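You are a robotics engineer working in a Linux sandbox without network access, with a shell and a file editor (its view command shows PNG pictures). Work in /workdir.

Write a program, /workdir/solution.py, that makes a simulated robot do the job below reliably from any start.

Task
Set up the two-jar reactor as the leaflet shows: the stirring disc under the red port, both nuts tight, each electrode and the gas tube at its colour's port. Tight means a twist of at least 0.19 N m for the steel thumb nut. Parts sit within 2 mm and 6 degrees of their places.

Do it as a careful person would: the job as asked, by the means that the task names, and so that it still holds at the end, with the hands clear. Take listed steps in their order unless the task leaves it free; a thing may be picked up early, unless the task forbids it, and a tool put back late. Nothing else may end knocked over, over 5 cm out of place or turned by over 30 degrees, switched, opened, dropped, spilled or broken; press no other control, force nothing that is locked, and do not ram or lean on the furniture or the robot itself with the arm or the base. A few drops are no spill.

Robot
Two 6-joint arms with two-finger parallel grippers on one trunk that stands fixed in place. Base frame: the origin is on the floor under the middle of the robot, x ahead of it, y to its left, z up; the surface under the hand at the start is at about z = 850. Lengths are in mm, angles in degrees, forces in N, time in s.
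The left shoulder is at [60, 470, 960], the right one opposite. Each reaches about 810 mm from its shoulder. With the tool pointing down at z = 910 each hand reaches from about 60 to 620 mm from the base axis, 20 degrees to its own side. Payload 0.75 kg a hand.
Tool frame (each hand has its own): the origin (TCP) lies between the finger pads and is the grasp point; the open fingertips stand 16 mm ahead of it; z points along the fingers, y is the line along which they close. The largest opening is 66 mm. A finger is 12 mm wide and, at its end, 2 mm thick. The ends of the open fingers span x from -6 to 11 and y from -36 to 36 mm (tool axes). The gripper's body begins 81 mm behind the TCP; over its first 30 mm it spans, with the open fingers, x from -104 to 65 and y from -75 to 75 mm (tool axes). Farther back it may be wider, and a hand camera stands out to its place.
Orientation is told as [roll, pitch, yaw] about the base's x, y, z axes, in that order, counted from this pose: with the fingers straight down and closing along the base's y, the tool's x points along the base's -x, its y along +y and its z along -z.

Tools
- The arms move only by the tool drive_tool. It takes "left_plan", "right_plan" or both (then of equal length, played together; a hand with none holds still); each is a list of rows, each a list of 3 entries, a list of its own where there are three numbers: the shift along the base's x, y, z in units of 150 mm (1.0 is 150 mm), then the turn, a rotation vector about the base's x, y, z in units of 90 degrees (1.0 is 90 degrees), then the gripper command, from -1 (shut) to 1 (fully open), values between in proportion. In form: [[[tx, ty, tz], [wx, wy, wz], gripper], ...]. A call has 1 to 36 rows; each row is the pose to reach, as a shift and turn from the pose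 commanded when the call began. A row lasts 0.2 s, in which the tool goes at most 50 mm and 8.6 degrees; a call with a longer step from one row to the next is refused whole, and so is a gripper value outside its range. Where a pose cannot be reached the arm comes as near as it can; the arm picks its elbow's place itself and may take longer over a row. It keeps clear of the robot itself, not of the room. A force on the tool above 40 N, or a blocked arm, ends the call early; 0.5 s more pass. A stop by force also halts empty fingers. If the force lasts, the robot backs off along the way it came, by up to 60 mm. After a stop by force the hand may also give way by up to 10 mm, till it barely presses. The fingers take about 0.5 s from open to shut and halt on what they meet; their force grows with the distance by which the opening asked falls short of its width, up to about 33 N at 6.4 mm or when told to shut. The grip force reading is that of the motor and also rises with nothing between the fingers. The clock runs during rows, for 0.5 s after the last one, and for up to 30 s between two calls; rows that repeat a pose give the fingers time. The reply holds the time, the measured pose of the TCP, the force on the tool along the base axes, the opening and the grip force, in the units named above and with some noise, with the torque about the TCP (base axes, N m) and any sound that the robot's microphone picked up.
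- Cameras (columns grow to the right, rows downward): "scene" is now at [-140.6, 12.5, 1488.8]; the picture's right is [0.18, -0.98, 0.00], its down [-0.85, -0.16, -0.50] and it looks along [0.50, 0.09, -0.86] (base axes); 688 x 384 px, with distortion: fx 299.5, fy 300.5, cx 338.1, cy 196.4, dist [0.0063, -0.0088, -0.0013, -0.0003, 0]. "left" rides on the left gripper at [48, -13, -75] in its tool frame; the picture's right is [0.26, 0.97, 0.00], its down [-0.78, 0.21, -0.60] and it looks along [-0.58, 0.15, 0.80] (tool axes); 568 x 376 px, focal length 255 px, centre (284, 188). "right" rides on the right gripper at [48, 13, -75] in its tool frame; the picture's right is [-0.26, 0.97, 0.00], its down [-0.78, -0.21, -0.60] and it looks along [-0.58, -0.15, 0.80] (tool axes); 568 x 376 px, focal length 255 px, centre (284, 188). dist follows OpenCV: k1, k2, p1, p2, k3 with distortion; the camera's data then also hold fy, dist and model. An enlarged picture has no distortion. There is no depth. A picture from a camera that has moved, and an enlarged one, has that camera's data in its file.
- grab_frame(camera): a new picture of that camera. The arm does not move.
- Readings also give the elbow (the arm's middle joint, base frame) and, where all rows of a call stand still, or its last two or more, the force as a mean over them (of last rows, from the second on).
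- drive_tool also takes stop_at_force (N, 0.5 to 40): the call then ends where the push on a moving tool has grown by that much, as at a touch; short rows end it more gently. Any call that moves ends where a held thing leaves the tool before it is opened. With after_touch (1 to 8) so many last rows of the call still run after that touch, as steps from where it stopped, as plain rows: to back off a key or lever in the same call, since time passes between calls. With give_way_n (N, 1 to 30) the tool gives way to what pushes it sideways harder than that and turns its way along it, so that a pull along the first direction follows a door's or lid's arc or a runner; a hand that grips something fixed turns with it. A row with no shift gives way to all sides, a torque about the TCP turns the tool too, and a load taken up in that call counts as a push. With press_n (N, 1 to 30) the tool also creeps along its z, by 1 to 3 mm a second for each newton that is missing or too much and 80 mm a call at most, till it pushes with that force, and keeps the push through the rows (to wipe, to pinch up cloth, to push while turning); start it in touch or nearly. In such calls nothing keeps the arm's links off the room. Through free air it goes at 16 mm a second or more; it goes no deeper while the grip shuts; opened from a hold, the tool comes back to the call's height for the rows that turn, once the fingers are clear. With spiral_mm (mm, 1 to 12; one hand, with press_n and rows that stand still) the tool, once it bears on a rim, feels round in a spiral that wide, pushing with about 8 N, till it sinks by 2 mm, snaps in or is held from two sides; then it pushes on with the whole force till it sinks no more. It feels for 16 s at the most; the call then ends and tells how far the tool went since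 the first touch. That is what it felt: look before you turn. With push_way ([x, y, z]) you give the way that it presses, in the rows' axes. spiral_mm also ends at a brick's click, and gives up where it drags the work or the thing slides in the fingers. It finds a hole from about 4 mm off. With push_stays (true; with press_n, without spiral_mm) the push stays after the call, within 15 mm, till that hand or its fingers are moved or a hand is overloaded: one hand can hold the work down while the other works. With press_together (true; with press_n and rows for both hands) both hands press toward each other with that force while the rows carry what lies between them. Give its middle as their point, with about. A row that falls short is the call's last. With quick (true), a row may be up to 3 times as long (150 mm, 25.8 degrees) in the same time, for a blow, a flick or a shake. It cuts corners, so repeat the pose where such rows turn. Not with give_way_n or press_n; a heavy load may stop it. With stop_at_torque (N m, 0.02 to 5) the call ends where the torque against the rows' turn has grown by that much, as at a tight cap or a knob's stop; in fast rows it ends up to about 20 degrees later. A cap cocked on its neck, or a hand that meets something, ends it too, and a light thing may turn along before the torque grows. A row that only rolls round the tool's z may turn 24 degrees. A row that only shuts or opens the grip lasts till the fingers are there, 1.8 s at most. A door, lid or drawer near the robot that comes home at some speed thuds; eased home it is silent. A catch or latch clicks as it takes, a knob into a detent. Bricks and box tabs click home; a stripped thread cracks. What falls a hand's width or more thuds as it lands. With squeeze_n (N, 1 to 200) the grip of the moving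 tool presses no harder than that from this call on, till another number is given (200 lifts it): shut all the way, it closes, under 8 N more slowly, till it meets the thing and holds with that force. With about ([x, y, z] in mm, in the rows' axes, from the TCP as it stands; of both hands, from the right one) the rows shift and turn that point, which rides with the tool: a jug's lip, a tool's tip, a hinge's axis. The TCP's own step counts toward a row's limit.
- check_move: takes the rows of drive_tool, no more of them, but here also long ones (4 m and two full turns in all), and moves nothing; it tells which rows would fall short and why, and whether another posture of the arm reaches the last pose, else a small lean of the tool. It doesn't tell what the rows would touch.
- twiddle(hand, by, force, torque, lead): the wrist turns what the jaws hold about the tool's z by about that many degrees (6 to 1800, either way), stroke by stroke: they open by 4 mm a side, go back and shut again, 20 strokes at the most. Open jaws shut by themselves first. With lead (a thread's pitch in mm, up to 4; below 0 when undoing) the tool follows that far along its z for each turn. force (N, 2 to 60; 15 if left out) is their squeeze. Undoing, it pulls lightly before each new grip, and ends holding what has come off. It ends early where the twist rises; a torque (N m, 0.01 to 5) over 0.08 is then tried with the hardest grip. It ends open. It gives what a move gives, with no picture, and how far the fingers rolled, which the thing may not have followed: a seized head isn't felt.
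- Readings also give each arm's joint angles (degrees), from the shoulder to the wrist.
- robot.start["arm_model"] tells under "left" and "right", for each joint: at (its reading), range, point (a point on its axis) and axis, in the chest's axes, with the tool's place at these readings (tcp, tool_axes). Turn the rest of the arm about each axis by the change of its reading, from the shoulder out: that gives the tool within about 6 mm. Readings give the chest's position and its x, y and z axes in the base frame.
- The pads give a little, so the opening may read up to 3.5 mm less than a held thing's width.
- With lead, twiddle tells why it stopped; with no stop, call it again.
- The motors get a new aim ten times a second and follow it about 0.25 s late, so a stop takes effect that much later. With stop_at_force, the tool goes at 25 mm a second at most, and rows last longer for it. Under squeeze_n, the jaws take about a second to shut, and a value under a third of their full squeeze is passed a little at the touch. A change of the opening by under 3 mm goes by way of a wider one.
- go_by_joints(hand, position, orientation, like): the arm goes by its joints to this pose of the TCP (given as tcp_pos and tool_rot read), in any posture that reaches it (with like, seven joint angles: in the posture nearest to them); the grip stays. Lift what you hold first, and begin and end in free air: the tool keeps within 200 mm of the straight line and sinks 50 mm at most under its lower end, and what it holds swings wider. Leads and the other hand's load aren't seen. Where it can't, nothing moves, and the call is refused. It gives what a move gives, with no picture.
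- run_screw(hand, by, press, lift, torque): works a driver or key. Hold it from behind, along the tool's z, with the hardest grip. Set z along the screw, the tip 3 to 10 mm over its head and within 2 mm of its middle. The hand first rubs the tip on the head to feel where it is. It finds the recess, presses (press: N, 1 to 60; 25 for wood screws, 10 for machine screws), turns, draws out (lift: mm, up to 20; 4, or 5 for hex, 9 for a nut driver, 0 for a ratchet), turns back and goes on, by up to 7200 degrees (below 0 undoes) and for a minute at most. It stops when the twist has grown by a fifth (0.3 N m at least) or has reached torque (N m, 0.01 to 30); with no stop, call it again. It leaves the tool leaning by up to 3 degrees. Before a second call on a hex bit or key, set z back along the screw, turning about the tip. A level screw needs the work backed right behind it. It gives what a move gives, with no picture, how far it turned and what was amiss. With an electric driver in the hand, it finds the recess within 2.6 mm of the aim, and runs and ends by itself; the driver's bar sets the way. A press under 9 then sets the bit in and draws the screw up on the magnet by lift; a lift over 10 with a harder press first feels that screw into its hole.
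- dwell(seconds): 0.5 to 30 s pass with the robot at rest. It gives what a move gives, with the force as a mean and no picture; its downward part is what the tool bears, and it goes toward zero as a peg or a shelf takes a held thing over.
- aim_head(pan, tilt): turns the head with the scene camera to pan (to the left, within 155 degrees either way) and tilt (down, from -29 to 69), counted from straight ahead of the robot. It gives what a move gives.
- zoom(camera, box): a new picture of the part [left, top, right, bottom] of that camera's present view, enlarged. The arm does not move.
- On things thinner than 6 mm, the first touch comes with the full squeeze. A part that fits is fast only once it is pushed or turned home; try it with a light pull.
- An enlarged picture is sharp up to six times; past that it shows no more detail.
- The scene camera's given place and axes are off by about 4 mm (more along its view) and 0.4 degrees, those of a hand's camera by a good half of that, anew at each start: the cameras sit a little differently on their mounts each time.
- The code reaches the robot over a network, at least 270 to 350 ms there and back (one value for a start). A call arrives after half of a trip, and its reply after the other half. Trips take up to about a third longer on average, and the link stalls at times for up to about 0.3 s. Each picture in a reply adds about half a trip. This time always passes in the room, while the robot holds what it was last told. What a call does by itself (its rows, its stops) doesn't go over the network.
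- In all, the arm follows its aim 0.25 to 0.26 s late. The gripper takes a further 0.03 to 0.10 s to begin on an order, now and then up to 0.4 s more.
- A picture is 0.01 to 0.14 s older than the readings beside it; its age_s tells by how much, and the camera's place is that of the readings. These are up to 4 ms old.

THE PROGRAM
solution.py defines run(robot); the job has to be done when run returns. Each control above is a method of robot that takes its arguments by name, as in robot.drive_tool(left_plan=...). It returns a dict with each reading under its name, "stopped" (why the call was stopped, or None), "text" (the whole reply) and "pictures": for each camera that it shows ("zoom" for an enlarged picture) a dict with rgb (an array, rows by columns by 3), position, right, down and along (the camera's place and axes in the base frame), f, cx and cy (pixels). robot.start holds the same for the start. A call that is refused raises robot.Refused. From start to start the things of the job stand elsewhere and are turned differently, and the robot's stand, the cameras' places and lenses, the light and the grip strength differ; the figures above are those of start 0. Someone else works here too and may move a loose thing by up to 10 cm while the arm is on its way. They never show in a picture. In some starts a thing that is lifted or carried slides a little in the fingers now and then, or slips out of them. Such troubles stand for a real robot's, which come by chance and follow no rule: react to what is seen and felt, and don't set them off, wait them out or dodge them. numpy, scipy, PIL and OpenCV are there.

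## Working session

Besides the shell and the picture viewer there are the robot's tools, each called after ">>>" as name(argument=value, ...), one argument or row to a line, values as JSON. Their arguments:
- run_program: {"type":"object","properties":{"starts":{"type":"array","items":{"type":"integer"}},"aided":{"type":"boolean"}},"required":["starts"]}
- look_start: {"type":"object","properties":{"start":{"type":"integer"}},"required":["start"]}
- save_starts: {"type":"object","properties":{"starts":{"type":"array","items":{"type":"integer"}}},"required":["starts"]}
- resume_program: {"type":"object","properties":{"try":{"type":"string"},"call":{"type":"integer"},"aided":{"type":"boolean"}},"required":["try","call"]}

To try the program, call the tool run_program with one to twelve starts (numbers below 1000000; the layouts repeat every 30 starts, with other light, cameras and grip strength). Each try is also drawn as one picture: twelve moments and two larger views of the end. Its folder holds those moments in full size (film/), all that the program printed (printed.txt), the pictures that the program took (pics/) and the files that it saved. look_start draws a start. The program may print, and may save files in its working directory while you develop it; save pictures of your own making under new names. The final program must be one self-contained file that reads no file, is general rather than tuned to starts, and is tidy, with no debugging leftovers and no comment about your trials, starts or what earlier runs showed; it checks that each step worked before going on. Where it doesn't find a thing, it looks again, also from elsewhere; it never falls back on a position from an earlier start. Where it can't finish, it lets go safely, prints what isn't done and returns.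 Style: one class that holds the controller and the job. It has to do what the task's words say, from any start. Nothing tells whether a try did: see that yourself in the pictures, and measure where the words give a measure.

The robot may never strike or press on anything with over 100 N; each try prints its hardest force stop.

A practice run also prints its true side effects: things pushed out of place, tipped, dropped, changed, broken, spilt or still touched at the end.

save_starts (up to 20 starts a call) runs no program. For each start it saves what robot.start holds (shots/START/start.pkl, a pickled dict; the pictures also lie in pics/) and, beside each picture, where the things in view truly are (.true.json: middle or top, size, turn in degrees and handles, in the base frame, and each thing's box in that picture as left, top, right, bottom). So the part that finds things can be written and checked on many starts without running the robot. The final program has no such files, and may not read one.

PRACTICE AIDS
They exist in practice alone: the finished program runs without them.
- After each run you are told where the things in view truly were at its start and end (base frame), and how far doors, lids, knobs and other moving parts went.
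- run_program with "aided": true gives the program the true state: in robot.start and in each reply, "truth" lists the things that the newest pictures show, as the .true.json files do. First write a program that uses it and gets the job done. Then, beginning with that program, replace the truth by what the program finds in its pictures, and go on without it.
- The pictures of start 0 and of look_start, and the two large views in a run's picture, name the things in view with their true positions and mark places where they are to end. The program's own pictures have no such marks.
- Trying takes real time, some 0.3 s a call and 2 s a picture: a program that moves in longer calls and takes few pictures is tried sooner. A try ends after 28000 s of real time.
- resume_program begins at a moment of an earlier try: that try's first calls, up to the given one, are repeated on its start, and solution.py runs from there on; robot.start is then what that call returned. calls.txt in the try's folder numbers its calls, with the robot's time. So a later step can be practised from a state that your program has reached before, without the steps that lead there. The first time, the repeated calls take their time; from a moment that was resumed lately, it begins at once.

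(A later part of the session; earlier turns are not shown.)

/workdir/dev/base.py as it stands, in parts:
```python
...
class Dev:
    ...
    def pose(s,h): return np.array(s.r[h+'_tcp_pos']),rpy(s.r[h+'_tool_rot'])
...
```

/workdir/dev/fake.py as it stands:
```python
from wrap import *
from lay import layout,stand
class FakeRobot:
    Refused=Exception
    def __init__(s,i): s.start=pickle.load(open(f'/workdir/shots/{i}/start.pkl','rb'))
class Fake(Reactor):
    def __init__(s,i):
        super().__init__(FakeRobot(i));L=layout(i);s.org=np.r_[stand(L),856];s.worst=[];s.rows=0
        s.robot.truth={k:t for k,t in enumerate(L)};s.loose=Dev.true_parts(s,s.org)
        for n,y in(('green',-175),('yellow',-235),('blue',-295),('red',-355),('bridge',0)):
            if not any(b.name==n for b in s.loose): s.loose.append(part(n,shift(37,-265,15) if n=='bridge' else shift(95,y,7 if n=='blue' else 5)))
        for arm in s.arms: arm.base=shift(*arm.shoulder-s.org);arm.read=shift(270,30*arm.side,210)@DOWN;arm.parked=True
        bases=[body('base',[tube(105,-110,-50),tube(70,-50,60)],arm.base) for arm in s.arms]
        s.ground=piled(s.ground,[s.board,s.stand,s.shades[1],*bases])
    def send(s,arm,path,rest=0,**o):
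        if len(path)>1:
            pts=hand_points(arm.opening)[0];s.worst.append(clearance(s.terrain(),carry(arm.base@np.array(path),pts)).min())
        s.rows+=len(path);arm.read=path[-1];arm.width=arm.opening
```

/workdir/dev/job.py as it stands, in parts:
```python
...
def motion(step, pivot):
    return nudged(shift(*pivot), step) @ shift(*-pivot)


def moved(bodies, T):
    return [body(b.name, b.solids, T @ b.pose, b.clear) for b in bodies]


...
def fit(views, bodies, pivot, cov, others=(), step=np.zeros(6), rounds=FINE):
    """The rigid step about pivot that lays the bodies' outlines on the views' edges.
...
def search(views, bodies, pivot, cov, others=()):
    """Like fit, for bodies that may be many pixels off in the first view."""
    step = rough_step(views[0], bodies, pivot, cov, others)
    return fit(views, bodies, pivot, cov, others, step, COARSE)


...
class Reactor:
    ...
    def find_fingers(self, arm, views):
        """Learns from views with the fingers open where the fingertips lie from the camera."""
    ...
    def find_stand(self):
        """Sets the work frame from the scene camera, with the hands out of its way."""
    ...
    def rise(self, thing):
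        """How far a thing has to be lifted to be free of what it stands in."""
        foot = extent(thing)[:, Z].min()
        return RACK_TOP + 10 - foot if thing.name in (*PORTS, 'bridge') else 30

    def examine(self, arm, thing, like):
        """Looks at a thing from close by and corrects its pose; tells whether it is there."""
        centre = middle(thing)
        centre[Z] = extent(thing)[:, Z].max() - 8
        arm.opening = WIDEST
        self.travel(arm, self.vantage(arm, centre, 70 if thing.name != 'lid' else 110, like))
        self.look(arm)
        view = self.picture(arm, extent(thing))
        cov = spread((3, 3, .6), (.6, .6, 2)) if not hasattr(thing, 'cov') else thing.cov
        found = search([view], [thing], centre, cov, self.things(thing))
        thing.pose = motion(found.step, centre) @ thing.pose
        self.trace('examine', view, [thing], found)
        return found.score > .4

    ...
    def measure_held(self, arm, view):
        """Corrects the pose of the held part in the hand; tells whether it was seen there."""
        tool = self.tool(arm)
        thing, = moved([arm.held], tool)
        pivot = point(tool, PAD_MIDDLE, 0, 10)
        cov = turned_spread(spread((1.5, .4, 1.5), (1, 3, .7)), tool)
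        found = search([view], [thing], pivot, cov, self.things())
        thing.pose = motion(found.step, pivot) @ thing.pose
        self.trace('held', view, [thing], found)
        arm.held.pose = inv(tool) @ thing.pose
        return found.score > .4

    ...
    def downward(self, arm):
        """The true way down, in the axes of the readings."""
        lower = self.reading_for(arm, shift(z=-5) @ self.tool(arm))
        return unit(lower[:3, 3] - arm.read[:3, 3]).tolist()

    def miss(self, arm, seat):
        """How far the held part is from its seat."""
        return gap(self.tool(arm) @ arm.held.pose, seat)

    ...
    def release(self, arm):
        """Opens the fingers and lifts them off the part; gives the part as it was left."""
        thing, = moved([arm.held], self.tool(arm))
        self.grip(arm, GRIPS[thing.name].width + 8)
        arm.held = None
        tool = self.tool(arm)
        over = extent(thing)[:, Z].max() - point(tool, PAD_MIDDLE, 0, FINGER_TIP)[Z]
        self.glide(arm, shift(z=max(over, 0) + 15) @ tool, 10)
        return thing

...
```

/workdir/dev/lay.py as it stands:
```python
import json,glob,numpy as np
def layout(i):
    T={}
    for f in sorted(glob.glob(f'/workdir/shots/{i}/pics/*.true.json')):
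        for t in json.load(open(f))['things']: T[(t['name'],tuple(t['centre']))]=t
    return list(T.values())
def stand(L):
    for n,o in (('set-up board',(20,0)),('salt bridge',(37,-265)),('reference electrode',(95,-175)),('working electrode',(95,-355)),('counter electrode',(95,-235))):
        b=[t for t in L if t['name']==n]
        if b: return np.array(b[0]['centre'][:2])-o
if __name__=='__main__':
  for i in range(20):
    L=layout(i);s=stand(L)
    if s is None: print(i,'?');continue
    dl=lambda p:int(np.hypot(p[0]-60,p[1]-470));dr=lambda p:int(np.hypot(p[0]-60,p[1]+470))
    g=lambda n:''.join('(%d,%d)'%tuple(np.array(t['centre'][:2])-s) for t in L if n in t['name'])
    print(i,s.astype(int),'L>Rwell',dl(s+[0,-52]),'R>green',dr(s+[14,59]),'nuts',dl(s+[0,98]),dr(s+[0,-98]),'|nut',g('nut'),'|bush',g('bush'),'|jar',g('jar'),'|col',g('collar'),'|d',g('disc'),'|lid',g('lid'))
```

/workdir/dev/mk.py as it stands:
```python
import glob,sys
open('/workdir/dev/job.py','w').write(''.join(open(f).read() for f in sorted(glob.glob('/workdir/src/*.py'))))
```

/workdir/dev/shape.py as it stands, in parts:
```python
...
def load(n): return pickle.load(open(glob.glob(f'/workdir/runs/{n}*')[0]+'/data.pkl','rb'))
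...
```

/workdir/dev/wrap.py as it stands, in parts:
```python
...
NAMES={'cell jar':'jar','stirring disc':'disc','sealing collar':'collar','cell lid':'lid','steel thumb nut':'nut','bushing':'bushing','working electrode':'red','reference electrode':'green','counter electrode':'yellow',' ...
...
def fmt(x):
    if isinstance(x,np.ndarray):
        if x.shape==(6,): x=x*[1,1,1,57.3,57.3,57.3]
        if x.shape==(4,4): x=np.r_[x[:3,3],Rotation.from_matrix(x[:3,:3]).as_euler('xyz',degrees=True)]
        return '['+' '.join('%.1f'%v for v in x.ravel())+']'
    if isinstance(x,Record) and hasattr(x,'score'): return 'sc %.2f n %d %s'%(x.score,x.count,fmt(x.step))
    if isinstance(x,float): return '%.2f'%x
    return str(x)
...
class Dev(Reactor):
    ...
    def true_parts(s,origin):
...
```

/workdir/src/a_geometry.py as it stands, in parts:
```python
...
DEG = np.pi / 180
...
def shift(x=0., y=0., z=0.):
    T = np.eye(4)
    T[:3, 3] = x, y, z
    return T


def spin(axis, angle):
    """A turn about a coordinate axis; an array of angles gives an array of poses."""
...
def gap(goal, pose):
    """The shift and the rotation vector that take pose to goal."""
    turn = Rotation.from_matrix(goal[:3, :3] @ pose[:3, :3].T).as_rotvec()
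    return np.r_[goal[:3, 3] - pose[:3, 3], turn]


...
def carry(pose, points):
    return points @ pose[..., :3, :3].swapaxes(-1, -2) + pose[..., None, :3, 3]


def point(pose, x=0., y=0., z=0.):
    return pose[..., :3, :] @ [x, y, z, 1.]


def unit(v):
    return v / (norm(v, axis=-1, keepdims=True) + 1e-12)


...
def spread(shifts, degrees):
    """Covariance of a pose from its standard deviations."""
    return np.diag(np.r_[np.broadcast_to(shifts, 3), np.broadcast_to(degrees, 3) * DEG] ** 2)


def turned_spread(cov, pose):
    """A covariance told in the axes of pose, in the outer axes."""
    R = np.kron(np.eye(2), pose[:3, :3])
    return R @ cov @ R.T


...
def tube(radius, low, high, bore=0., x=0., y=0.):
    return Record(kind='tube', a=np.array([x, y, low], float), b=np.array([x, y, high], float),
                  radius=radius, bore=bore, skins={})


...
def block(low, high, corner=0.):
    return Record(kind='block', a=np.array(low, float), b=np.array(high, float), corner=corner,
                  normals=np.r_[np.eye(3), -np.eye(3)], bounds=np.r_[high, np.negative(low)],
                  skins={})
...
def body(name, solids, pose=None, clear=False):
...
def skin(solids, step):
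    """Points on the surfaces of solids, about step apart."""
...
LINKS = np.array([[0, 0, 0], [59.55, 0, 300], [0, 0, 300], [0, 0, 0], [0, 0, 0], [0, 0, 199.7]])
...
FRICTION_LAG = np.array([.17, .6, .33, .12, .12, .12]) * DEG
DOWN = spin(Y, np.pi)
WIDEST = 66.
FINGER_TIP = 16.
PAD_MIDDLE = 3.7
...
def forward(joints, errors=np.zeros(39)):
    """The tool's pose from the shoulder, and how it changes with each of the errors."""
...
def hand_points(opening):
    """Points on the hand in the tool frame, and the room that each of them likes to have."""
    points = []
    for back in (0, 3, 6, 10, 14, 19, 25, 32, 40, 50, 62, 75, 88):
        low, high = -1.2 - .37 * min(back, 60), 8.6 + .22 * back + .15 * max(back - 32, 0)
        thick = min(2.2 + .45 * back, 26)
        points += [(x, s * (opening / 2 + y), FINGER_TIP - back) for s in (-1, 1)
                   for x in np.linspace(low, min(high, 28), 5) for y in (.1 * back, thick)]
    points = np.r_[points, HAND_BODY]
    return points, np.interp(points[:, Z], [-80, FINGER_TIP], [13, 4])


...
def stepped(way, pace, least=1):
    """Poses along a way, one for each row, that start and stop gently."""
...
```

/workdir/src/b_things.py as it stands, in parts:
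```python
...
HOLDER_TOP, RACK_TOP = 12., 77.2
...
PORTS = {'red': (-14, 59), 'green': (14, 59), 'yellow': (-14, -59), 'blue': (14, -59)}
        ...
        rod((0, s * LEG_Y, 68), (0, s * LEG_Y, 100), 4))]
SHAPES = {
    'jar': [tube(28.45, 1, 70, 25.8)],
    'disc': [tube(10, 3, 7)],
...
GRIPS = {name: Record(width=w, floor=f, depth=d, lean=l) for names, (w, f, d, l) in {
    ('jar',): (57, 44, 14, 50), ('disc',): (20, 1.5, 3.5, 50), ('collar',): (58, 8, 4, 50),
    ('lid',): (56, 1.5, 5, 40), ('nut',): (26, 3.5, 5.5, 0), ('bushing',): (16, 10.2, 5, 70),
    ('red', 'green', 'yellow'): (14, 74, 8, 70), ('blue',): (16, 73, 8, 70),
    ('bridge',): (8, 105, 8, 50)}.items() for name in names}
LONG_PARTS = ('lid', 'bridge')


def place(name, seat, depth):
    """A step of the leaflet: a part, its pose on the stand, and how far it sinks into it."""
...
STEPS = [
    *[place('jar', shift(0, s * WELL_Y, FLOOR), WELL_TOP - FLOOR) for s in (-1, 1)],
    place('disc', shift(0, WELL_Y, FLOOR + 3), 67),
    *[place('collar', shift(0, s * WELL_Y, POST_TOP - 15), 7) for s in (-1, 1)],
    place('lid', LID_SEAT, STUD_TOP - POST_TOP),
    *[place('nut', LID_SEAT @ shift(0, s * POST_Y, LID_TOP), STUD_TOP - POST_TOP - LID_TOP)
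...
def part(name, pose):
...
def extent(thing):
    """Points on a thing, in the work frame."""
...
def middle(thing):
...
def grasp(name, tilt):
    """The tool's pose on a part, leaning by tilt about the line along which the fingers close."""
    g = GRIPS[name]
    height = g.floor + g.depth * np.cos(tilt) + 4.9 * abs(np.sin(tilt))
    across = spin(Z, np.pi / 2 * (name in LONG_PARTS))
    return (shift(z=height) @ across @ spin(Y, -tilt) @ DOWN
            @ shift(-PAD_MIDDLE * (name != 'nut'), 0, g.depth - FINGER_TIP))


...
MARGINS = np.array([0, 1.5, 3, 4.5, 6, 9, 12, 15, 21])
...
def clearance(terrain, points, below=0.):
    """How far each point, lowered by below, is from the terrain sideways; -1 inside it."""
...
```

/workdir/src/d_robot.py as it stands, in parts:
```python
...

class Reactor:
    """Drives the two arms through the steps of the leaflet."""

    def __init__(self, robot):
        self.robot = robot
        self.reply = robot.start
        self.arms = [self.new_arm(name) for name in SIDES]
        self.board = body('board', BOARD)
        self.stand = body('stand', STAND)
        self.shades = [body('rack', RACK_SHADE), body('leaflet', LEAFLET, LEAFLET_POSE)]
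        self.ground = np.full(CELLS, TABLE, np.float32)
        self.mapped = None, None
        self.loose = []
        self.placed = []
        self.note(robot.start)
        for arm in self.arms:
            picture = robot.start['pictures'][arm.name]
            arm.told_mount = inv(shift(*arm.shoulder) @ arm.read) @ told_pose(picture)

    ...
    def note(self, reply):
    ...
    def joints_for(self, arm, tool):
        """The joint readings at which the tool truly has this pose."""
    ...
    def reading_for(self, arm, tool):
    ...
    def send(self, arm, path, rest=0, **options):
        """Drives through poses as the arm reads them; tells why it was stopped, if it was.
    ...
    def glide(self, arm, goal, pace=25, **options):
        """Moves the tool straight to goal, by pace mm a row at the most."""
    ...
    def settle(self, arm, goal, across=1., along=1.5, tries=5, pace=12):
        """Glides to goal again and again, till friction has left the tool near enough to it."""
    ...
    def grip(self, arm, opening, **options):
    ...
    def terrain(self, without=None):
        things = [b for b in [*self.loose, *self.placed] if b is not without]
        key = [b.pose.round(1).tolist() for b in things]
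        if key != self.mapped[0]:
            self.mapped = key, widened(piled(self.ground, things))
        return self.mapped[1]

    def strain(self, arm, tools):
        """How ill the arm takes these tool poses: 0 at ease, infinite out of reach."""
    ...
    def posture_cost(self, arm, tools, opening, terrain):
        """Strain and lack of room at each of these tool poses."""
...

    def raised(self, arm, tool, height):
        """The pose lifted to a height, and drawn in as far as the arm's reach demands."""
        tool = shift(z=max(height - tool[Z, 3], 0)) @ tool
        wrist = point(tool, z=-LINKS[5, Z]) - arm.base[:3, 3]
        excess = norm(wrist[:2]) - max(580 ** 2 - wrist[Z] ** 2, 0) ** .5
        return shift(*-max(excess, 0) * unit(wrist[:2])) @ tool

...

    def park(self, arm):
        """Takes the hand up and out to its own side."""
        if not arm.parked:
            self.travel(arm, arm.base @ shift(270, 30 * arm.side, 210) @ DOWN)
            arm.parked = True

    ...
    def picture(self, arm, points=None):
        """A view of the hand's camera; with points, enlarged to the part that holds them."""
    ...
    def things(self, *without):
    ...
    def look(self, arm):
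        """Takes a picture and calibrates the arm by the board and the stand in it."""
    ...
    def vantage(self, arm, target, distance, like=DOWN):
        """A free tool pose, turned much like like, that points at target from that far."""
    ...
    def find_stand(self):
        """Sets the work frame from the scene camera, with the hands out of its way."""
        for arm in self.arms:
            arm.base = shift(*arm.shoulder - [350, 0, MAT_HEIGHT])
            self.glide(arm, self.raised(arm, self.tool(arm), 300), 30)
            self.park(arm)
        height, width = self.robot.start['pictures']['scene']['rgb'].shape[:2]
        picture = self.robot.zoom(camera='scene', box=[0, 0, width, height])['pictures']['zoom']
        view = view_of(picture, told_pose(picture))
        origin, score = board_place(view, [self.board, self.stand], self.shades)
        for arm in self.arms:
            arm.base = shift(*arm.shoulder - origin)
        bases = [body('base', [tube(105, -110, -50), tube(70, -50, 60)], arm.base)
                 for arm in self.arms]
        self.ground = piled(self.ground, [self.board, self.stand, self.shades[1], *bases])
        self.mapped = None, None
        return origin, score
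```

```bash
cd /workdir && python3 - <<'E'
p='src/d_robot.py';s=open(p).read()
a=s.index("    def raised(self");b=s.index("    def park(self")
s=s[:a]+'''    def climb(self, arm, tool, height):
        """The way from a pose up to a height, drawn in where the arm's reach demands it."""
        wrist = point(tool, z=-LINKS[5, Z]) - arm.base[:3, 3]
        reach = max(norm(wrist), EASY_REACH)

        def way(t):
            rise = t * max(height - tool[Z, 3], 0)
            excess = norm(wrist[:2]) - max(reach ** 2 - (wrist[Z] + rise) ** 2, 0) ** .5
            return shift(*-max(excess, 0) * unit(wrist[:2]), rise) @ tool
        return way

    def climbing_room(self, arm, tool, height, points, terrain):
        """The least room of the points where that way leaves the vertical."""
        tools = np.array(list(map(self.climb(arm, tool, height), np.linspace(0, 1, 16))))
        tools = tools[norm(tools[:, :2, 3] - tool[:2, 3], axis=1) > 1]
        return clearance(terrain, carry(tools, points)).min(initial=MARGINS[-1])

    def travel(self, arm, goal, pace=35):
        """Takes the tool to goal over everything that stands in the way."""
        if arm.parked:
            for other in self.arms:
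                if other is not arm:
                    self.park(other)
        arm.parked = False
        terrain = self.terrain()
        points = hand_points(max(arm.opening, arm.width))[0]
        if arm.held:
            points = np.r_[points, carry(arm.held.pose, skin(arm.held.solids, 8))]

        def room(tools):
            spots = carry(np.array(tools), points)
            return sum(clearance(terrain, spots, below).min() for below in (0, 8, 20))

        start = self.tool(arm)
        wanted = min(room([start]), room([goal]))
        best = None
        for height in np.arange(min(start[Z, 3], goal[Z, 3]), 360, 20):
            up, down = self.climb(arm, start, height), self.climb(arm, goal, height)
            first, last = self.joints_for(arm, up(1)), self.joints_for(arm, down(1))
            swing = np.linspace(first, last, 3 + int(abs(last - first).max() / .06))
            tools = [self.tool(arm, q) for q in swing]
            length = norm(np.diff([t[:3, 3] for t in tools], axis=0), axis=1).sum()
            lack = (3 * MARGINS[-1] if length > 60 else wanted) - room(tools)
            if best is None or lack < best[0]:
                best = lack, up, first, last, down
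            if lack <= 0:
                break
        _, up, first, last, down = best
        path = (stepped(lambda t: self.reading_for(arm, up(t)), pace, 0)
                + stepped(lambda t: forward(first + t * (last - first))[0], pace)
                + stepped(lambda t: self.reading_for(arm, down(1 - t)), pace * .7, 0))
        stopped = self.send(arm, path)
        if stopped:
            raise Trouble('the %s arm was stopped on its way' % arm.name)

'''+s[b:]
s=s.replace("self.glide(arm, self.raised(arm, self.tool(arm), 300), 30)","self.glide(arm, self.climb(arm, self.tool(arm), 300)(1), 30)")
s=s.replace('''class Reactor:''','''class Trouble(Exception):
    """A step didn't go as it should."""


class Reactor:''')
s=s.replace("[self.board, self.stand, self.shades[1], *bases])","[self.board, self.shades[1], *bases])")
s=s.replace("things = [b for b in [*self.loose, *self.placed] if b is not without]","things = [b for b in [self.stand, *self.loose, *self.placed] if b is not without]")
s=s.replace("        self.placed = []\n","        self.placed = []\n        self.todo = list(STEPS)\n")
open(p,'w').write(s)
p='src/a_geometry.py';s=open(p).read()
s=s.replace("DOWN = spin(Y, np.pi)\n","EASY_REACH = 580.\nDOWN = spin(Y, np.pi)\n")
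open(p,'w').write(s)
E
cat > src/e_handling.py <<'E'

    # ------------------------------------------------------------ picking

    def plan(self, thing, step, arms=None):
        """The easiest way to take a thing and to lower it into the seat of a step."""
        g = GRIPS[thing.name]
        turns = spin(Z, np.arange(0, 360, 180 if thing.name in LONG_PARTS else 15) * DEG)
        opening = min(g.width + 10, WIDEST)
        terrain = self.terrain(without=thing)
        seat = self.stand.pose @ step.seat
        low = shift(z=step.depth - DISC_DIP if thing.name == 'disc' else 0)
        lift, hover = shift(z=self.rise(thing)), shift(z=step.depth + HOVER)
        best = None
        for arm in arms or self.arms:
            for tilt in np.arange(-g.lean, g.lean + 1, 10):
                hold = grasp(thing.name, tilt * DEG)
                picks, places = thing.pose @ turns @ hold, seat @ turns @ hold
                taking = (self.posture_cost(arm, picks, opening, terrain)
                          + self.strain(arm, lift @ picks) / 2)
                giving = (self.posture_cost(arm, low @ places, opening - 4, terrain)
                          + self.strain(arm, hover @ places))
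                cost = taking[:, None] + giving + (tilt / 15) ** 2
                if thing.name == 'lid':
                    cost[0, 1] = cost[1, 0] = np.inf
                i, j = np.unravel_index(cost.argmin(), cost.shape)
                cost = cost[i, j]
                if cost < (best.cost if best else np.inf):
                    points = np.r_[hand_points(opening)[0], carry(inv(hold), skin(thing.solids, 8))]
                    room = min(self.climbing_room(arm, tool, 330, points, terrain)
                               for tool in (lift @ picks[i], hover @ places[j]))
                    cost += np.interp(room, [0, 1.5, 9], [np.inf, 30, 0]) if room > 0 else np.inf
                if cost < (best.cost if best else np.inf):
                    best = Record(arm=arm, cost=cost, hold=hold, turn=turns[i], tilt=tilt,
                                  seat=step.seat @ turns[j], opening=opening)
        return best

    def rise(self, thing):
        """How far a thing has to be lifted to be free of what it stands in."""
        foot = extent(thing)[:, Z].min()
        return RACK_TOP + 10 - foot if thing.name in (*PORTS, 'bridge') else 30

    def examine(self, arm, thing, like):
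        """Looks at a thing from close by and corrects its pose; tells whether it is there."""
        centre = middle(thing)
        centre[Z] = extent(thing)[:, Z].max() - 8
        arm.opening = WIDEST
        self.travel(arm, self.vantage(arm, centre, 70 if thing.name != 'lid' else 110, like))
        self.look(arm)
        view = self.picture(arm, extent(thing))
        cov = spread((3, 3, .6), (.6, .6, 2))
        found = search([view], [thing], centre, cov, self.things(thing))
        thing.pose = motion(found.step, centre) @ thing.pose
        self.trace('examine', view, [thing], found)
        return found.score > .25

    def pick(self, thing, way):
        """Grips the thing and lifts it free."""
        arm, g = way.arm, GRIPS[thing.name]
        goal = thing.pose @ way.turn @ way.hold
        over = self.overhang(thing, goal) + 5
        arm.opening = way.opening
        self.travel(arm, shift(z=over + 8) @ goal)
        self.settle(arm, shift(z=over) @ goal, 1.5, 4)
        self.glide(arm, shift(z=3) @ goal, 8)
        self.settle(arm, goal, 1.2, 1., 6)
        self.grip(arm, 0)
        self.trace('grip', gap(self.tool(arm), goal), arm.width)
        if not g.width - 5 < arm.width < g.width + 2:
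            self.grip(arm, way.opening)
            self.glide(arm, shift(z=over + 10) @ goal)
            raise Trouble('the fingers missed the ' + thing.name)
        held = inv(self.tool(arm)) @ thing.pose @ way.turn
        held[Y, 3] -= point(held, z=g.floor + g.depth)[Y]
        arm.held = part(thing.name, held)
        self.loose = [b for b in self.loose if b is not thing]
        self.glide(arm, shift(z=self.rise(thing)) @ self.tool(arm), 8)

    def overhang(self, thing, tool):
        """How far the tool has to rise for its fingertips to be level with the thing's top."""
        tips = carry(tool, hand_points(GRIPS[thing.name].width)[0])[:, Z].min()
        return max(extent(thing)[:, Z].max() - tips, 0)

    # ------------------------------------------------------------ placing

    def measure_held(self, arm, view):
        """Corrects the pose of the held part in the hand; tells whether it was seen there."""
        tool = self.tool(arm)
        thing, = moved([arm.held], tool)
        pivot = point(tool, PAD_MIDDLE, 0, 10)
        cov = turned_spread(spread((1.5, .4, 1.5), (1, 3, .7)), tool)
        found = search([view], [thing], pivot, cov, self.things())
        thing.pose = motion(found.step, pivot) @ thing.pose
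        self.trace('held', view, [thing], found)
        arm.held.pose = inv(tool) @ thing.pose
        return found.score > .25

    def hosts(self):
        """The uppermost things of the reactor, which the next part goes into."""
        lid = [b for b in self.placed if b.name in ('lid', 'bushing')]
        return lid + [self.stand]

    def line_up(self, arm, seat, depth):
        """Brings the held part over its seat; gives the seat as this hand sees it."""
        self.travel(arm, shift(z=depth + HOVER) @ seat @ inv(arm.held.pose), 30)
        self.look(arm)
        mouth = point(seat, z=depth)
        around = mouth + np.array([[-22, -22, 0], [22, 22, 0], [22, -22, 0], [-22, 22, 0]])
        view = self.picture(arm, np.r_[carry(self.tool(arm), extent(arm.held)), around])
        if not self.measure_held(arm, view):
            raise Trouble('the %s is not seen in the hand' % arm.held.name)
        hosts = self.hosts()
        others = self.things(*hosts) + moved([arm.held], self.tool(arm))
        found = fit([view], hosts, mouth, spread((.6, .6, .3), .15), others)
        self.trace('host', view, moved(hosts, motion(found.step, mouth)), found)
        return motion(found.step, mouth) @ seat

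    def downward(self, arm):
        """The true way down, in the axes of the readings."""
        lower = self.reading_for(arm, shift(z=-5) @ self.tool(arm))
        return unit(lower[:3, 3] - arm.read[:3, 3]).tolist()

    def miss(self, arm, seat):
        """How far the held part is from its seat."""
        return gap(self.tool(arm) @ arm.held.pose, seat)

    def press(self, arm, force, rows=5, **options):
        stopped = self.send(arm, [arm.read] * rows, press_n=force, push_way=self.downward(arm),
                            **options)
        return stopped

    def insert(self, arm, seat, depth):
        goal = seat @ inv(arm.held.pose)
        self.settle(arm, shift(z=depth + 7) @ goal, 1, 3, 2)
        self.settle(arm, shift(z=depth + 2.5) @ goal, .6, 1.5, 6)
        self.trace('over', self.miss(arm, seat), arm.force)
        for _ in range(2):
            self.glide(arm, shift(z=depth - 4) @ goal, 3)
            self.trace('enter', self.miss(arm, seat), arm.force)
            if self.miss(arm, seat)[Z] < depth - 3:
                break
        else:
            self.trace('stall', self.picture(arm, carry(self.tool(arm), extent(arm.held))), moved([arm.held], self.tool(arm)))
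            self.press(arm, 6, 2, spiral_mm=3)
            self.trace('spiral', self.miss(arm, seat), arm.force, self.reply['stopped'])
        for _ in range(4):
            if self.miss(arm, seat)[Z] < .3:
                break
            self.glide(arm, shift(z=-1.5) @ goal, 5, stop_at_force=18)
            self.trace('down', self.miss(arm, seat), arm.force, self.reply['stopped'])
        return self.miss(arm, seat)[Z] < 2

    def release(self, arm, play=8):
        """Opens the fingers and lifts them off the part; gives the part as it was left."""
        thing, = moved([arm.held], self.tool(arm))
        self.grip(arm, GRIPS[thing.name].width + play)
        arm.held = None
        tool = self.tool(arm)
        self.glide(arm, shift(z=self.overhang(thing, tool) + 12) @ tool, 8)
        return thing

    def drop_in(self, arm, seat, depth):
        """Lowers the disc into the jar as far as the fingers fit."""
        goal = shift(z=depth - DISC_DIP) @ seat @ inv(arm.held.pose)
        self.settle(arm, shift(z=DISC_DIP) @ goal, 1, 3, 3)
        self.glide(arm, shift(z=4) @ goal, 6)
        self.settle(arm, goal, .6, 1.5, 6)
        self.trace('over', self.miss(arm, seat), arm.force)

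    def screw_on(self, arm, seat, depth):
        goal = seat @ inv(arm.held.pose)
        self.settle(arm, shift(z=depth + 7) @ goal, 1, 3, 2)
        self.settle(arm, shift(z=depth + 2.5) @ goal, .6, 1.5, 6)
        self.trace('over', self.miss(arm, seat), arm.force)
        self.press(arm, 3)
        self.trace('press', self.miss(arm, seat), arm.force, self.reply['stopped'])
        self.checkpoint()
        for _ in range(5):
            self.note(self.robot.twiddle(hand=arm.name, by=1200, force=20, torque=.25, lead=1))
            self.trace('twiddle', self.miss(arm, seat), arm.force, self.reply['stopped'], arm.width)
            self.trace('nut', self.picture(arm, carry(self.tool(arm), extent(arm.held))), moved([arm.held], self.tool(arm)))
            if self.reply['stopped']:
                break

    def carry_out(self, step):
        thing = self.find(step.name)
        way = self.plan(thing, step)
        if way is None:
            raise Trouble('no way to take the ' + thing.name)
        arm = way.arm
        self.trace('plan', step.name, arm.name, way.tilt, way.cost)
        if not self.examine(arm, thing, thing.pose @ way.turn @ way.hold):
            raise Trouble('the %s is not where it was' % thing.name)
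        self.pick(thing, way)
        self.checkpoint()
        seat = self.line_up(arm, self.stand.pose @ way.seat, step.depth)
        if step.name == 'disc':
            self.drop_in(arm, seat, step.depth)
        elif step.name == 'nut':
            self.screw_on(arm, seat, step.depth)
        else:
            self.trace('in', self.insert(arm, seat, step.depth))
        self.release(arm, 4 if step.name == 'disc' else 8)
        self.placed.append(part(step.name, self.stand.pose @ way.seat))
        self.look(arm)

    def trace(self, *items):
        pass

    def checkpoint(self):
        pass
E
python3 - <<'E'
p='/workdir/src/b_things.py';s=open(p).read()
s=s.replace("LONG_PARTS = ('lid', 'bridge')\n","LONG_PARTS = ('lid', 'bridge')\nHOVER = 14.\nDISC_DIP = 16.\n")
open(p,'w').write(s)
E
python3 dev/mk.py; cat > dev/t_plan.py <<'E'
from fake import *
import sys
for i in map(int,sys.argv[1:]):
    s=Fake(i);out=[];t=time.process_time()
    for b in s.loose:
        if b.name=='lid': b.pose=shift(-55,b.pose[1,3])
    for st in STEPS:
        c=[b for b in s.loose if b.name==st.name]
        if not c: out.append(st.name[:3]+'?');s.placed.append(part(st.name,st.seat));continue
        ways=[(s.plan(b,st),b) for b in c];ways=[w for w in ways if w[0]]
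        if not ways: out.append(st.name[:3]+':NONE');b=c[0]
        else:
            w,b=min(ways,key=lambda w:w[0].cost);out.append('%s:%s%d/%.0f'%(st.name[:3],w.arm.name[0],w.tilt,w.cost))
        s.loose=[x for x in s.loose if x is not b];s.placed.append(part(st.name,st.seat))
    print(i,' '.join(out),'%.0fs'%(time.process_time()-t))
E
cd dev; python3 t_plan.py $(seq 0 19)
```

```text
0 jar:l10/1 jar:l0/0 dis:NONE col:l10/1 col:l0/0 lid:r10/1 nut:NONE nut:NONE bus:l0/0 bus:l10/0 bus? gre:r30/4 red:r30/4 yel:r10/0 blu:r-10/1 bri:r20/2 4s
1 jar:l20/2 jar:l0/0 dis:NONE col:l20/2 col:l0/0 lid:NONE nut:l0/10 nut:NONE bus:l10/0 bus:l10/0 bus? gre:NONE red:r-60/18 yel:r30/5 blu:r40/22 bri:r-50/28 4s
2 jar:l30/4 jar:l0/0 dis:NONE col:l30/4 col:l0/0 lid:r20/3 nut:l0/8 nut? bus:l10/0 bus:NONE bus? gre:r40/8 red:r40/7 yel:r20/2 blu:r-20/4 bri:r40/7 4s
3 jar:l40/7 jar:l-20/2 dis:NONE col:l40/7 col:l10/1 lid:r10/1 nut:NONE nut:NONE bus:l20/2 bus:l10/1 bus? gre:r30/5 red:r30/4 yel:r10/0 blu:r-10/1 bri:r30/4 4s
4 jar:l30/4 jar:l0/0 dis? col:l30/4 col:l0/0 lid:r20/3 nut:l0/8 nut:NONE bus:l-10/0 bus:r-40/41 bus? gre:r40/8 red:r40/7 yel:r20/2 blu:r-20/4 bri:r40/7 4s
5 jar:l30/4 jar:l0/0 dis:NONE col:l30/4 col:l0/0 lid:r20/3 nut:l0/0 nut? bus:r40/12 bus:NONE bus:r20/25 gre:r40/8 red:r40/7 yel:r20/2 blu:r-20/3 bri:r40/7 5s
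6 jar:l10/1 jar:l0/0 dis:NONE col:l10/1 col:l0/0 lid:r10/1 nut:l0/8 nut:NONE bus:l10/0 bus:r20/2 bus? gre:r30/4 red:r30/4 yel:r10/0 blu:r-10/1 bri:r20/2 5s
7 jar:l0/0 jar:l0/0 dis:NONE col:l0/0 col:l-10/0 lid:l-20/24 nut:l0/8 nut:NONE bus:l0/0 bus:l10/0 bus:l10/1 gre:l30/5 red:r-50/16 yel:r30/4 blu:r40/19 bri:r50/12 5s
8 jar:l0/0 jar:l0/0 dis:NONE col:l0/0 col:l0/0 lid:r20/4 nut:l0/8 nut:NONE bus:l10/1 bus:r30/4 bus? gre:r40/8 red:r40/9 yel:r20/2 blu:r-20/4 bri:r30/5 5s
9 jar:l-10/0 jar:l0/0 dis:NONE col:l10/0 col:l0/0 lid:r20/8 nut:NONE nut:NONE bus:l0/0 bus:l20/2 bus:l30/12 gre:r40/14 red:r50/12 yel:r20/2 blu:r-30/7 bri:r40/7 6s
10 jar:l20/2 jar:l0/0 dis:NONE col:l20/2 col:l0/0 lid:NONE nut:l0/10 nut:NONE bus:l-10/0 bus? bus? gre:NONE red:r-60/18 yel:r30/5 blu:r40/22 bri:r-50/28 4s
11 jar:l10/1 jar:l0/0 dis:NONE col:l10/1 col:l0/0 lid:r10/1 nut:NONE nut:NONE bus:l0/0 bus:l0/0 bus:r-30/4 gre:r30/4 red:r30/4 yel:r10/0 blu:r-10/1 bri:r20/2 6s
12 jar:l0/0 jar:l0/0 dis:NONE col:l0/0 col:l0/0 lid:NONE nut:l0/8 nut:NONE bus:l10/0 bus:l10/0 bus:r30/27 gre:l40/8 red:r-60/18 yel:r30/4 blu:r50/34 bri:r50/12 5s
13 jar:l30/4 jar:l10/0 dis? col:l30/4 col:l10/1 lid:NONE nut:NONE nut? bus:l20/2 bus:l10/0 bus:r10/2 gre:r-50/14 red:r50/12 yel:r20/3 blu:r-30/8 bri:r-50/11 5s
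14 jar:l10/1 jar:l0/0 dis:NONE col:l10/1 col:l0/0 lid:r10/1 nut:NONE nut:NONE bus:l10/0 bus:l10/0 bus:l20/2 gre:r30/4 red:r30/4 yel:r10/0 blu:r-10/1 bri:r20/2 5s
15 jar:l40/8 jar:l30/4 dis:NONE col:l40/8 col:l20/2 lid:r20/3 nut:NONE nut? bus:l20/3 bus:r30/32 bus? gre:r40/7 red:r40/7 yel:r20/2 blu:r-20/2 bri:r-40/7 4s
16 jar:l0/0 jar:l0/0 dis:NONE col:l0/0 col:l0/0 lid:r40/15 nut:l0/8 nut:NONE bus:l0/0 bus:l0/2 bus? gre:l50/13 red:r-60/23 yel:r40/7 blu:NONE bri:r-50/31 4s
17 jar:l0/0 jar:l0/0 dis:NONE col:l0/0 col:l0/0 lid:l20/2 nut:NONE nut:NONE bus:l10/0 bus:l10/0 bus:NONE gre:l20/3 red:r70/27 yel:r40/7 blu:l50/17 bri:l40/8 5s
18 jar:l-10/0 jar:l0/0 dis:NONE col:l10/0 col:l0/0 lid:r20/8 nut:NONE nut? bus:l10/0 bus:l10/1 bus? gre:r40/14 red:r50/12 yel:r20/2 blu:r-30/7 bri:r40/7 4s
19 jar:l0/0 jar:l0/0 dis:NONE col:l0/0 col:l0/0 lid:r20/4 nut:l0/0 nut:NONE bus:l0/0 bus:l0/0 bus:l10/0 gre:r40/8 red:r40/9 yel:r20/2 blu:r-20/4 bri:r30/5 5s
```

```bash
cd /workdir/dev && python3 - <<'E'
from fake import *
print([ (a,b) for a,b in pickle.load(open('/workdir/shots/0/start.pkl','rb'))['arm_model']['left'].items() if a in('range',)])
for i in range(20):
    s=stand(layout(i));d=lambda y,k:int(np.hypot(s[0]-60,s[1]+y-470*k));print(i,s,'left post',d(98,1),d(98,-1),'right post',d(-98,1),d(-98,-1))
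s=Fake(0)
for st in STEPS[:6]:
    b=[b for b in s.loose if b.name==st.name][0];s.loose=[x for x in s.loose if x is not b];s.placed.append(part(st.name,st.seat))
turns=spin(Z,np.arange(0,360,15)*DEG);hold=grasp('nut',0)
for th in [b for b in s.loose if b.name=='nut']:
    for arm in s.arms:
        ter=s.terrain(without=th);print(th.pose[:3,3],arm.name,s.posture_cost(arm,th.pose@turns@hold,36,ter),s.posture_cost(arm,STEPS[6].seat@turns@hold,32,ter))
E
```

```text
[('range', [[-175.0, 175.0], [-104.0, 70.0], [0.0, 0.0], [2.0, 178.0], [-175.0, 175.0], [-105.0, 126.0], [-175.0, 175.0]])]
0 [285.0  10.0] left post 426 620 right post 601 443
1 [435.0  60.0] left post 487 731 right post 631 572
2 [385.0  10.0] left post 486 663 right post 645 501
3 [385.0 -40.0] left post 524 620 right post 689 464
4 [385.0  10.0] left post 486 663 right post 645 501
5 [385.0  10.0] left post 486 663 right post 645 501
6 [285.0  10.0] left post 426 620 right post 601 443
7 [285.0 110.0] left post 345 714 right post 510 531
8 [285.0  60.0] left post 384 667 right post 555 487
9 [335.0  60.0] left post 415 685 right post 577 512
10 [435.0  60.0] left post 487 731 right post 631 572
11 [285.0  10.0] left post 426 620 right post 601 443
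12 [335.0 110.0] left post 379 731 right post 534 554
13 [435.0  10.0] left post 521 688 right post 672 535
14 [285.0  10.0] left post 426 620 right post 601 443
15 [435.0 -40.0] left post 557 647 right post 714 500
16 [385.0 110.0] left post 417 751 right post 561 581
17 [285.0 160.0] left post 309 761 right post 465 577
18 [335.0  60.0] left post 415 685 right post 577 512
19 [285.0  60.0] left post 384 667 right post 555 487
[83.0 97.0  0.0] left [inf inf inf inf inf inf inf inf inf inf inf inf inf inf inf inf inf inf inf inf inf inf inf inf] [0.0 0.0 0.0 0.0 0.0 0.4 3.0 8.2 inf inf 4.1 0.8 0.0 0.0 0.0 0.0 0.0 0.0 0.0 0.0 0.0 0.0 0.0 0.0]
[83.0 97.0  0.0] right [inf inf inf inf inf inf inf inf inf inf inf inf inf inf inf inf inf inf inf inf inf inf inf inf] [inf inf inf inf inf inf inf inf inf inf inf inf inf inf inf inf inf inf inf inf inf inf inf inf]
[ 102.0 -127.0    0.0] left [inf inf inf inf inf inf inf inf inf inf inf inf inf inf inf inf inf inf inf inf inf inf inf inf] [0.0 0.0 0.0 0.0 0.0 0.4 3.0 8.2 inf inf 4.1 0.8 0.0 0.0 0.0 0.0 0.0 0.0 0.0 0.0 0.0 0.0 0.0 0.0]
[ 102.0 -127.0    0.0] right [inf inf inf inf inf inf inf inf inf inf inf inf inf inf inf inf inf inf inf inf inf inf inf inf] [inf inf inf inf inf inf inf inf inf inf inf inf inf inf inf inf inf inf inf inf inf inf inf inf]
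```

```bash
cd /workdir && python3 - <<'E'
p='src/b_things.py';s=open(p).read()
s=s.replace("('nut',): (26, 3.5, 5.5, 0)","('nut',): (26, 3.5, 5.5, 50)")
s=s.replace("DISC_DIP = 16.\n","")
s=s.replace("""@ shift(-PAD_MIDDLE * (name != 'nut'), 0, g.depth - FINGER_TIP))""","""@ shift(-PAD_MIDDLE, 0, g.depth - FINGER_TIP))""")
open(p,'w').write(s)
p='src/e_handling.py';s=open(p).read()
s=s.replace("low = shift(z=step.depth - DISC_DIP if thing.name == 'disc' else 0)","low = shift(z=step.depth + 5 if thing.name == 'disc' else 0)")
a=s.index("    def drop_in(");b=s.index("    def carry_out(")
s=s[:a]+'''    def drop_in(self, arm, seat, depth):
        """Lowers the disc into the jar as far as the fingers fit."""
        fingers = carry(inv(arm.held.pose), hand_points(GRIPS['disc'].width + 3)[0])
        dip = fingers[norm(fingers[:, :2], axis=1) > JAR_BORE - 1, Z].min() - 2
        goal = shift(z=depth - dip) @ seat @ inv(arm.held.pose)
        self.settle(arm, shift(z=dip) @ goal, 1, 3, 3)
        self.glide(arm, shift(z=4) @ goal, 6)
        self.settle(arm, goal, .6, 1.5, 6)
        self.trace('over', self.miss(arm, seat), arm.force, dip)

    def screw_on(self, arm, seat, depth):
        goal = seat @ inv(arm.held.pose)
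        self.settle(arm, shift(z=depth + 7) @ goal, 1, 3, 2)
        self.settle(arm, shift(z=depth + 2.5) @ goal, .6, 1.5, 6)
        self.trace('over', self.miss(arm, seat), arm.force)
        self.seat = seat
        self.checkpoint()
        self.press(arm, 3)
        self.trace('press', self.miss(arm, seat), arm.force, self.reply['stopped'])
        self.trace('nut', self.picture(arm, carry(self.tool(arm), extent(arm.held))), moved([arm.held], self.tool(arm)))
        raise Trouble('nut')

'''+s[b:]
s=s.replace("        thing = self.find(step.name)\n        way = self.plan(thing, step)\n        if way is None:\n            raise Trouble('no way to take the ' + thing.name)\n",
"""        options = [(self.plan(thing, step), thing) for thing in self.find(step.name)]
        options = [option for option in options if option[0]]
        if not options:
            raise Trouble('no way to take a ' + step.name)
        way, thing = min(options, key=lambda option: option[0].cost)
""")
open(p,'w').write(s)
p='src/b_things.py';s=open(p).read()
s=s.replace("SHAPES = {\n    'jar': [tube(28.45, 1, 70, 25.8)],","JAR_BORE = 25.8\nSHAPES = {\n    'jar': [tube(28.45, 1, 70, JAR_BORE)],")
open(p,'w').write(s)
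p='src/a_geometry.py';s=open(p).read()
s=s.replace("for back in (0, 3, 6, 10, 14, 19, 25, 32, 40, 50, 62, 75, 88):","for back in (0, 3, 6, 9, 12, 15, 18, 21, 25, 32, 40, 50, 62, 75, 88):")
open(p,'w').write(s)
E
python3 dev/mk.py; cat >> dev/wrap.py <<'E'
    def truth_now(s,*names):
        s.trace('truth',[(NAMES.get(t['name'],t['name']),fmt(np.array(t['centre'])-s.org),t['tilt']) for t in s.robot.now if NAMES.get(t['name'],t['name']) in names])
COVER=body('cover',[block((-100,-400,0),(130,400,135))],clear=True)
class Aided(Dev):
    def survey(s):
        for arm in s.arms:
            views=[];k=arm.side
            for x,y,yaw in((0,50,0),(-50,170,0),(-50,380,0),(45,420,0),(140,380,0),(130,170,0),(15,200,0),(70,60,-60)):
                s.loose=[COVER]
                s.travel(arm,s.vantage(arm,np.array([x,y*k,0.]),200,spin(Z,yaw*k*DEG)@DOWN));s.loose=[];views.append(s.look(arm))
                if len(views) in(3,8): s.trace('fingers',s.find_fingers(arm,views[-3:]))
        T=[t for t in s.robot.truth.values() if t['name']=='jar stand'][0];s.org=np.r_[T['centre'][:2],856]
        s.loose=s.true_parts(s.org);s.checkpoint()
    def find(s,name): return [b for b in s.loose if b.name==name]
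    def refresh(s,name):
        s.robot.truth={k:t for k,t in enumerate(s.robot.now)}
        new=[b for b in s.true_parts(s.org) if b.name==name and b.pose[2,3]<8 and (abs(b.pose[0,3])>30 or abs(b.pose[1,3])>100)]
        if new: s.loose=[b for b in s.loose if b.name!=name]+new
    def go(s,until=0):
        try:
            while len(s.todo)>until:
                try: s.carry_out(s.todo[0])
                except Trouble as e:
                    s.trace('trouble',e)
                    if 'where it was' not in str(e): raise
                    s.refresh(s.todo[0].name);s.carry_out(s.todo[0])
                s.truth_now(s.todo.pop(0).name,'jar stand');s.checkpoint()
        except Trouble as e: print('stopped:',e)
        print(s.robot.n,'calls',s.robot.pics,'pics cpu %.0f'%time.process_time())
E
cat > solution.py <<'E'
import sys
sys.path.insert(0,'/workdir/dev')
from wrap import *
def run(robot):
    s=Aided(robot);s.find_stand();s.survey();s.go()
E
cd dev; python3 t_plan.py 0 6 8 11
```

```text
0 jar:l10/1 jar:l0/0 dis:l0/0 col:l10/1 col:l0/0 lid:r10/1 nut:l10/1 nut:NONE bus:l0/0 bus:l10/0 bus? gre:r30/4 red:r30/4 yel:r10/0 blu:r-10/1 bri:r20/2 5s
6 jar:l10/1 jar:l0/0 dis:l0/0 col:l10/1 col:l0/0 lid:r10/1 nut:l10/0 nut:NONE bus:l10/0 bus:r20/2 bus? gre:r30/4 red:r30/4 yel:r10/0 blu:r-10/1 bri:r20/2 5s
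8 jar:l0/0 jar:l0/0 dis:l0/0 col:l0/0 col:l0/0 lid:r20/4 nut:l10/0 nut:l10/3 bus:l10/1 bus:r30/4 bus? gre:r40/8 red:r40/9 yel:r20/2 blu:r-20/4 bri:r30/5 5s
11 jar:l10/1 jar:l0/0 dis:l0/0 col:l10/1 col:l0/0 lid:r10/1 nut:l10/0 nut:NONE bus:l0/0 bus:l0/0 bus:r-30/4 gre:r30/4 red:r30/4 yel:r10/0 blu:r-10/1 bri:r20/2 6s
```

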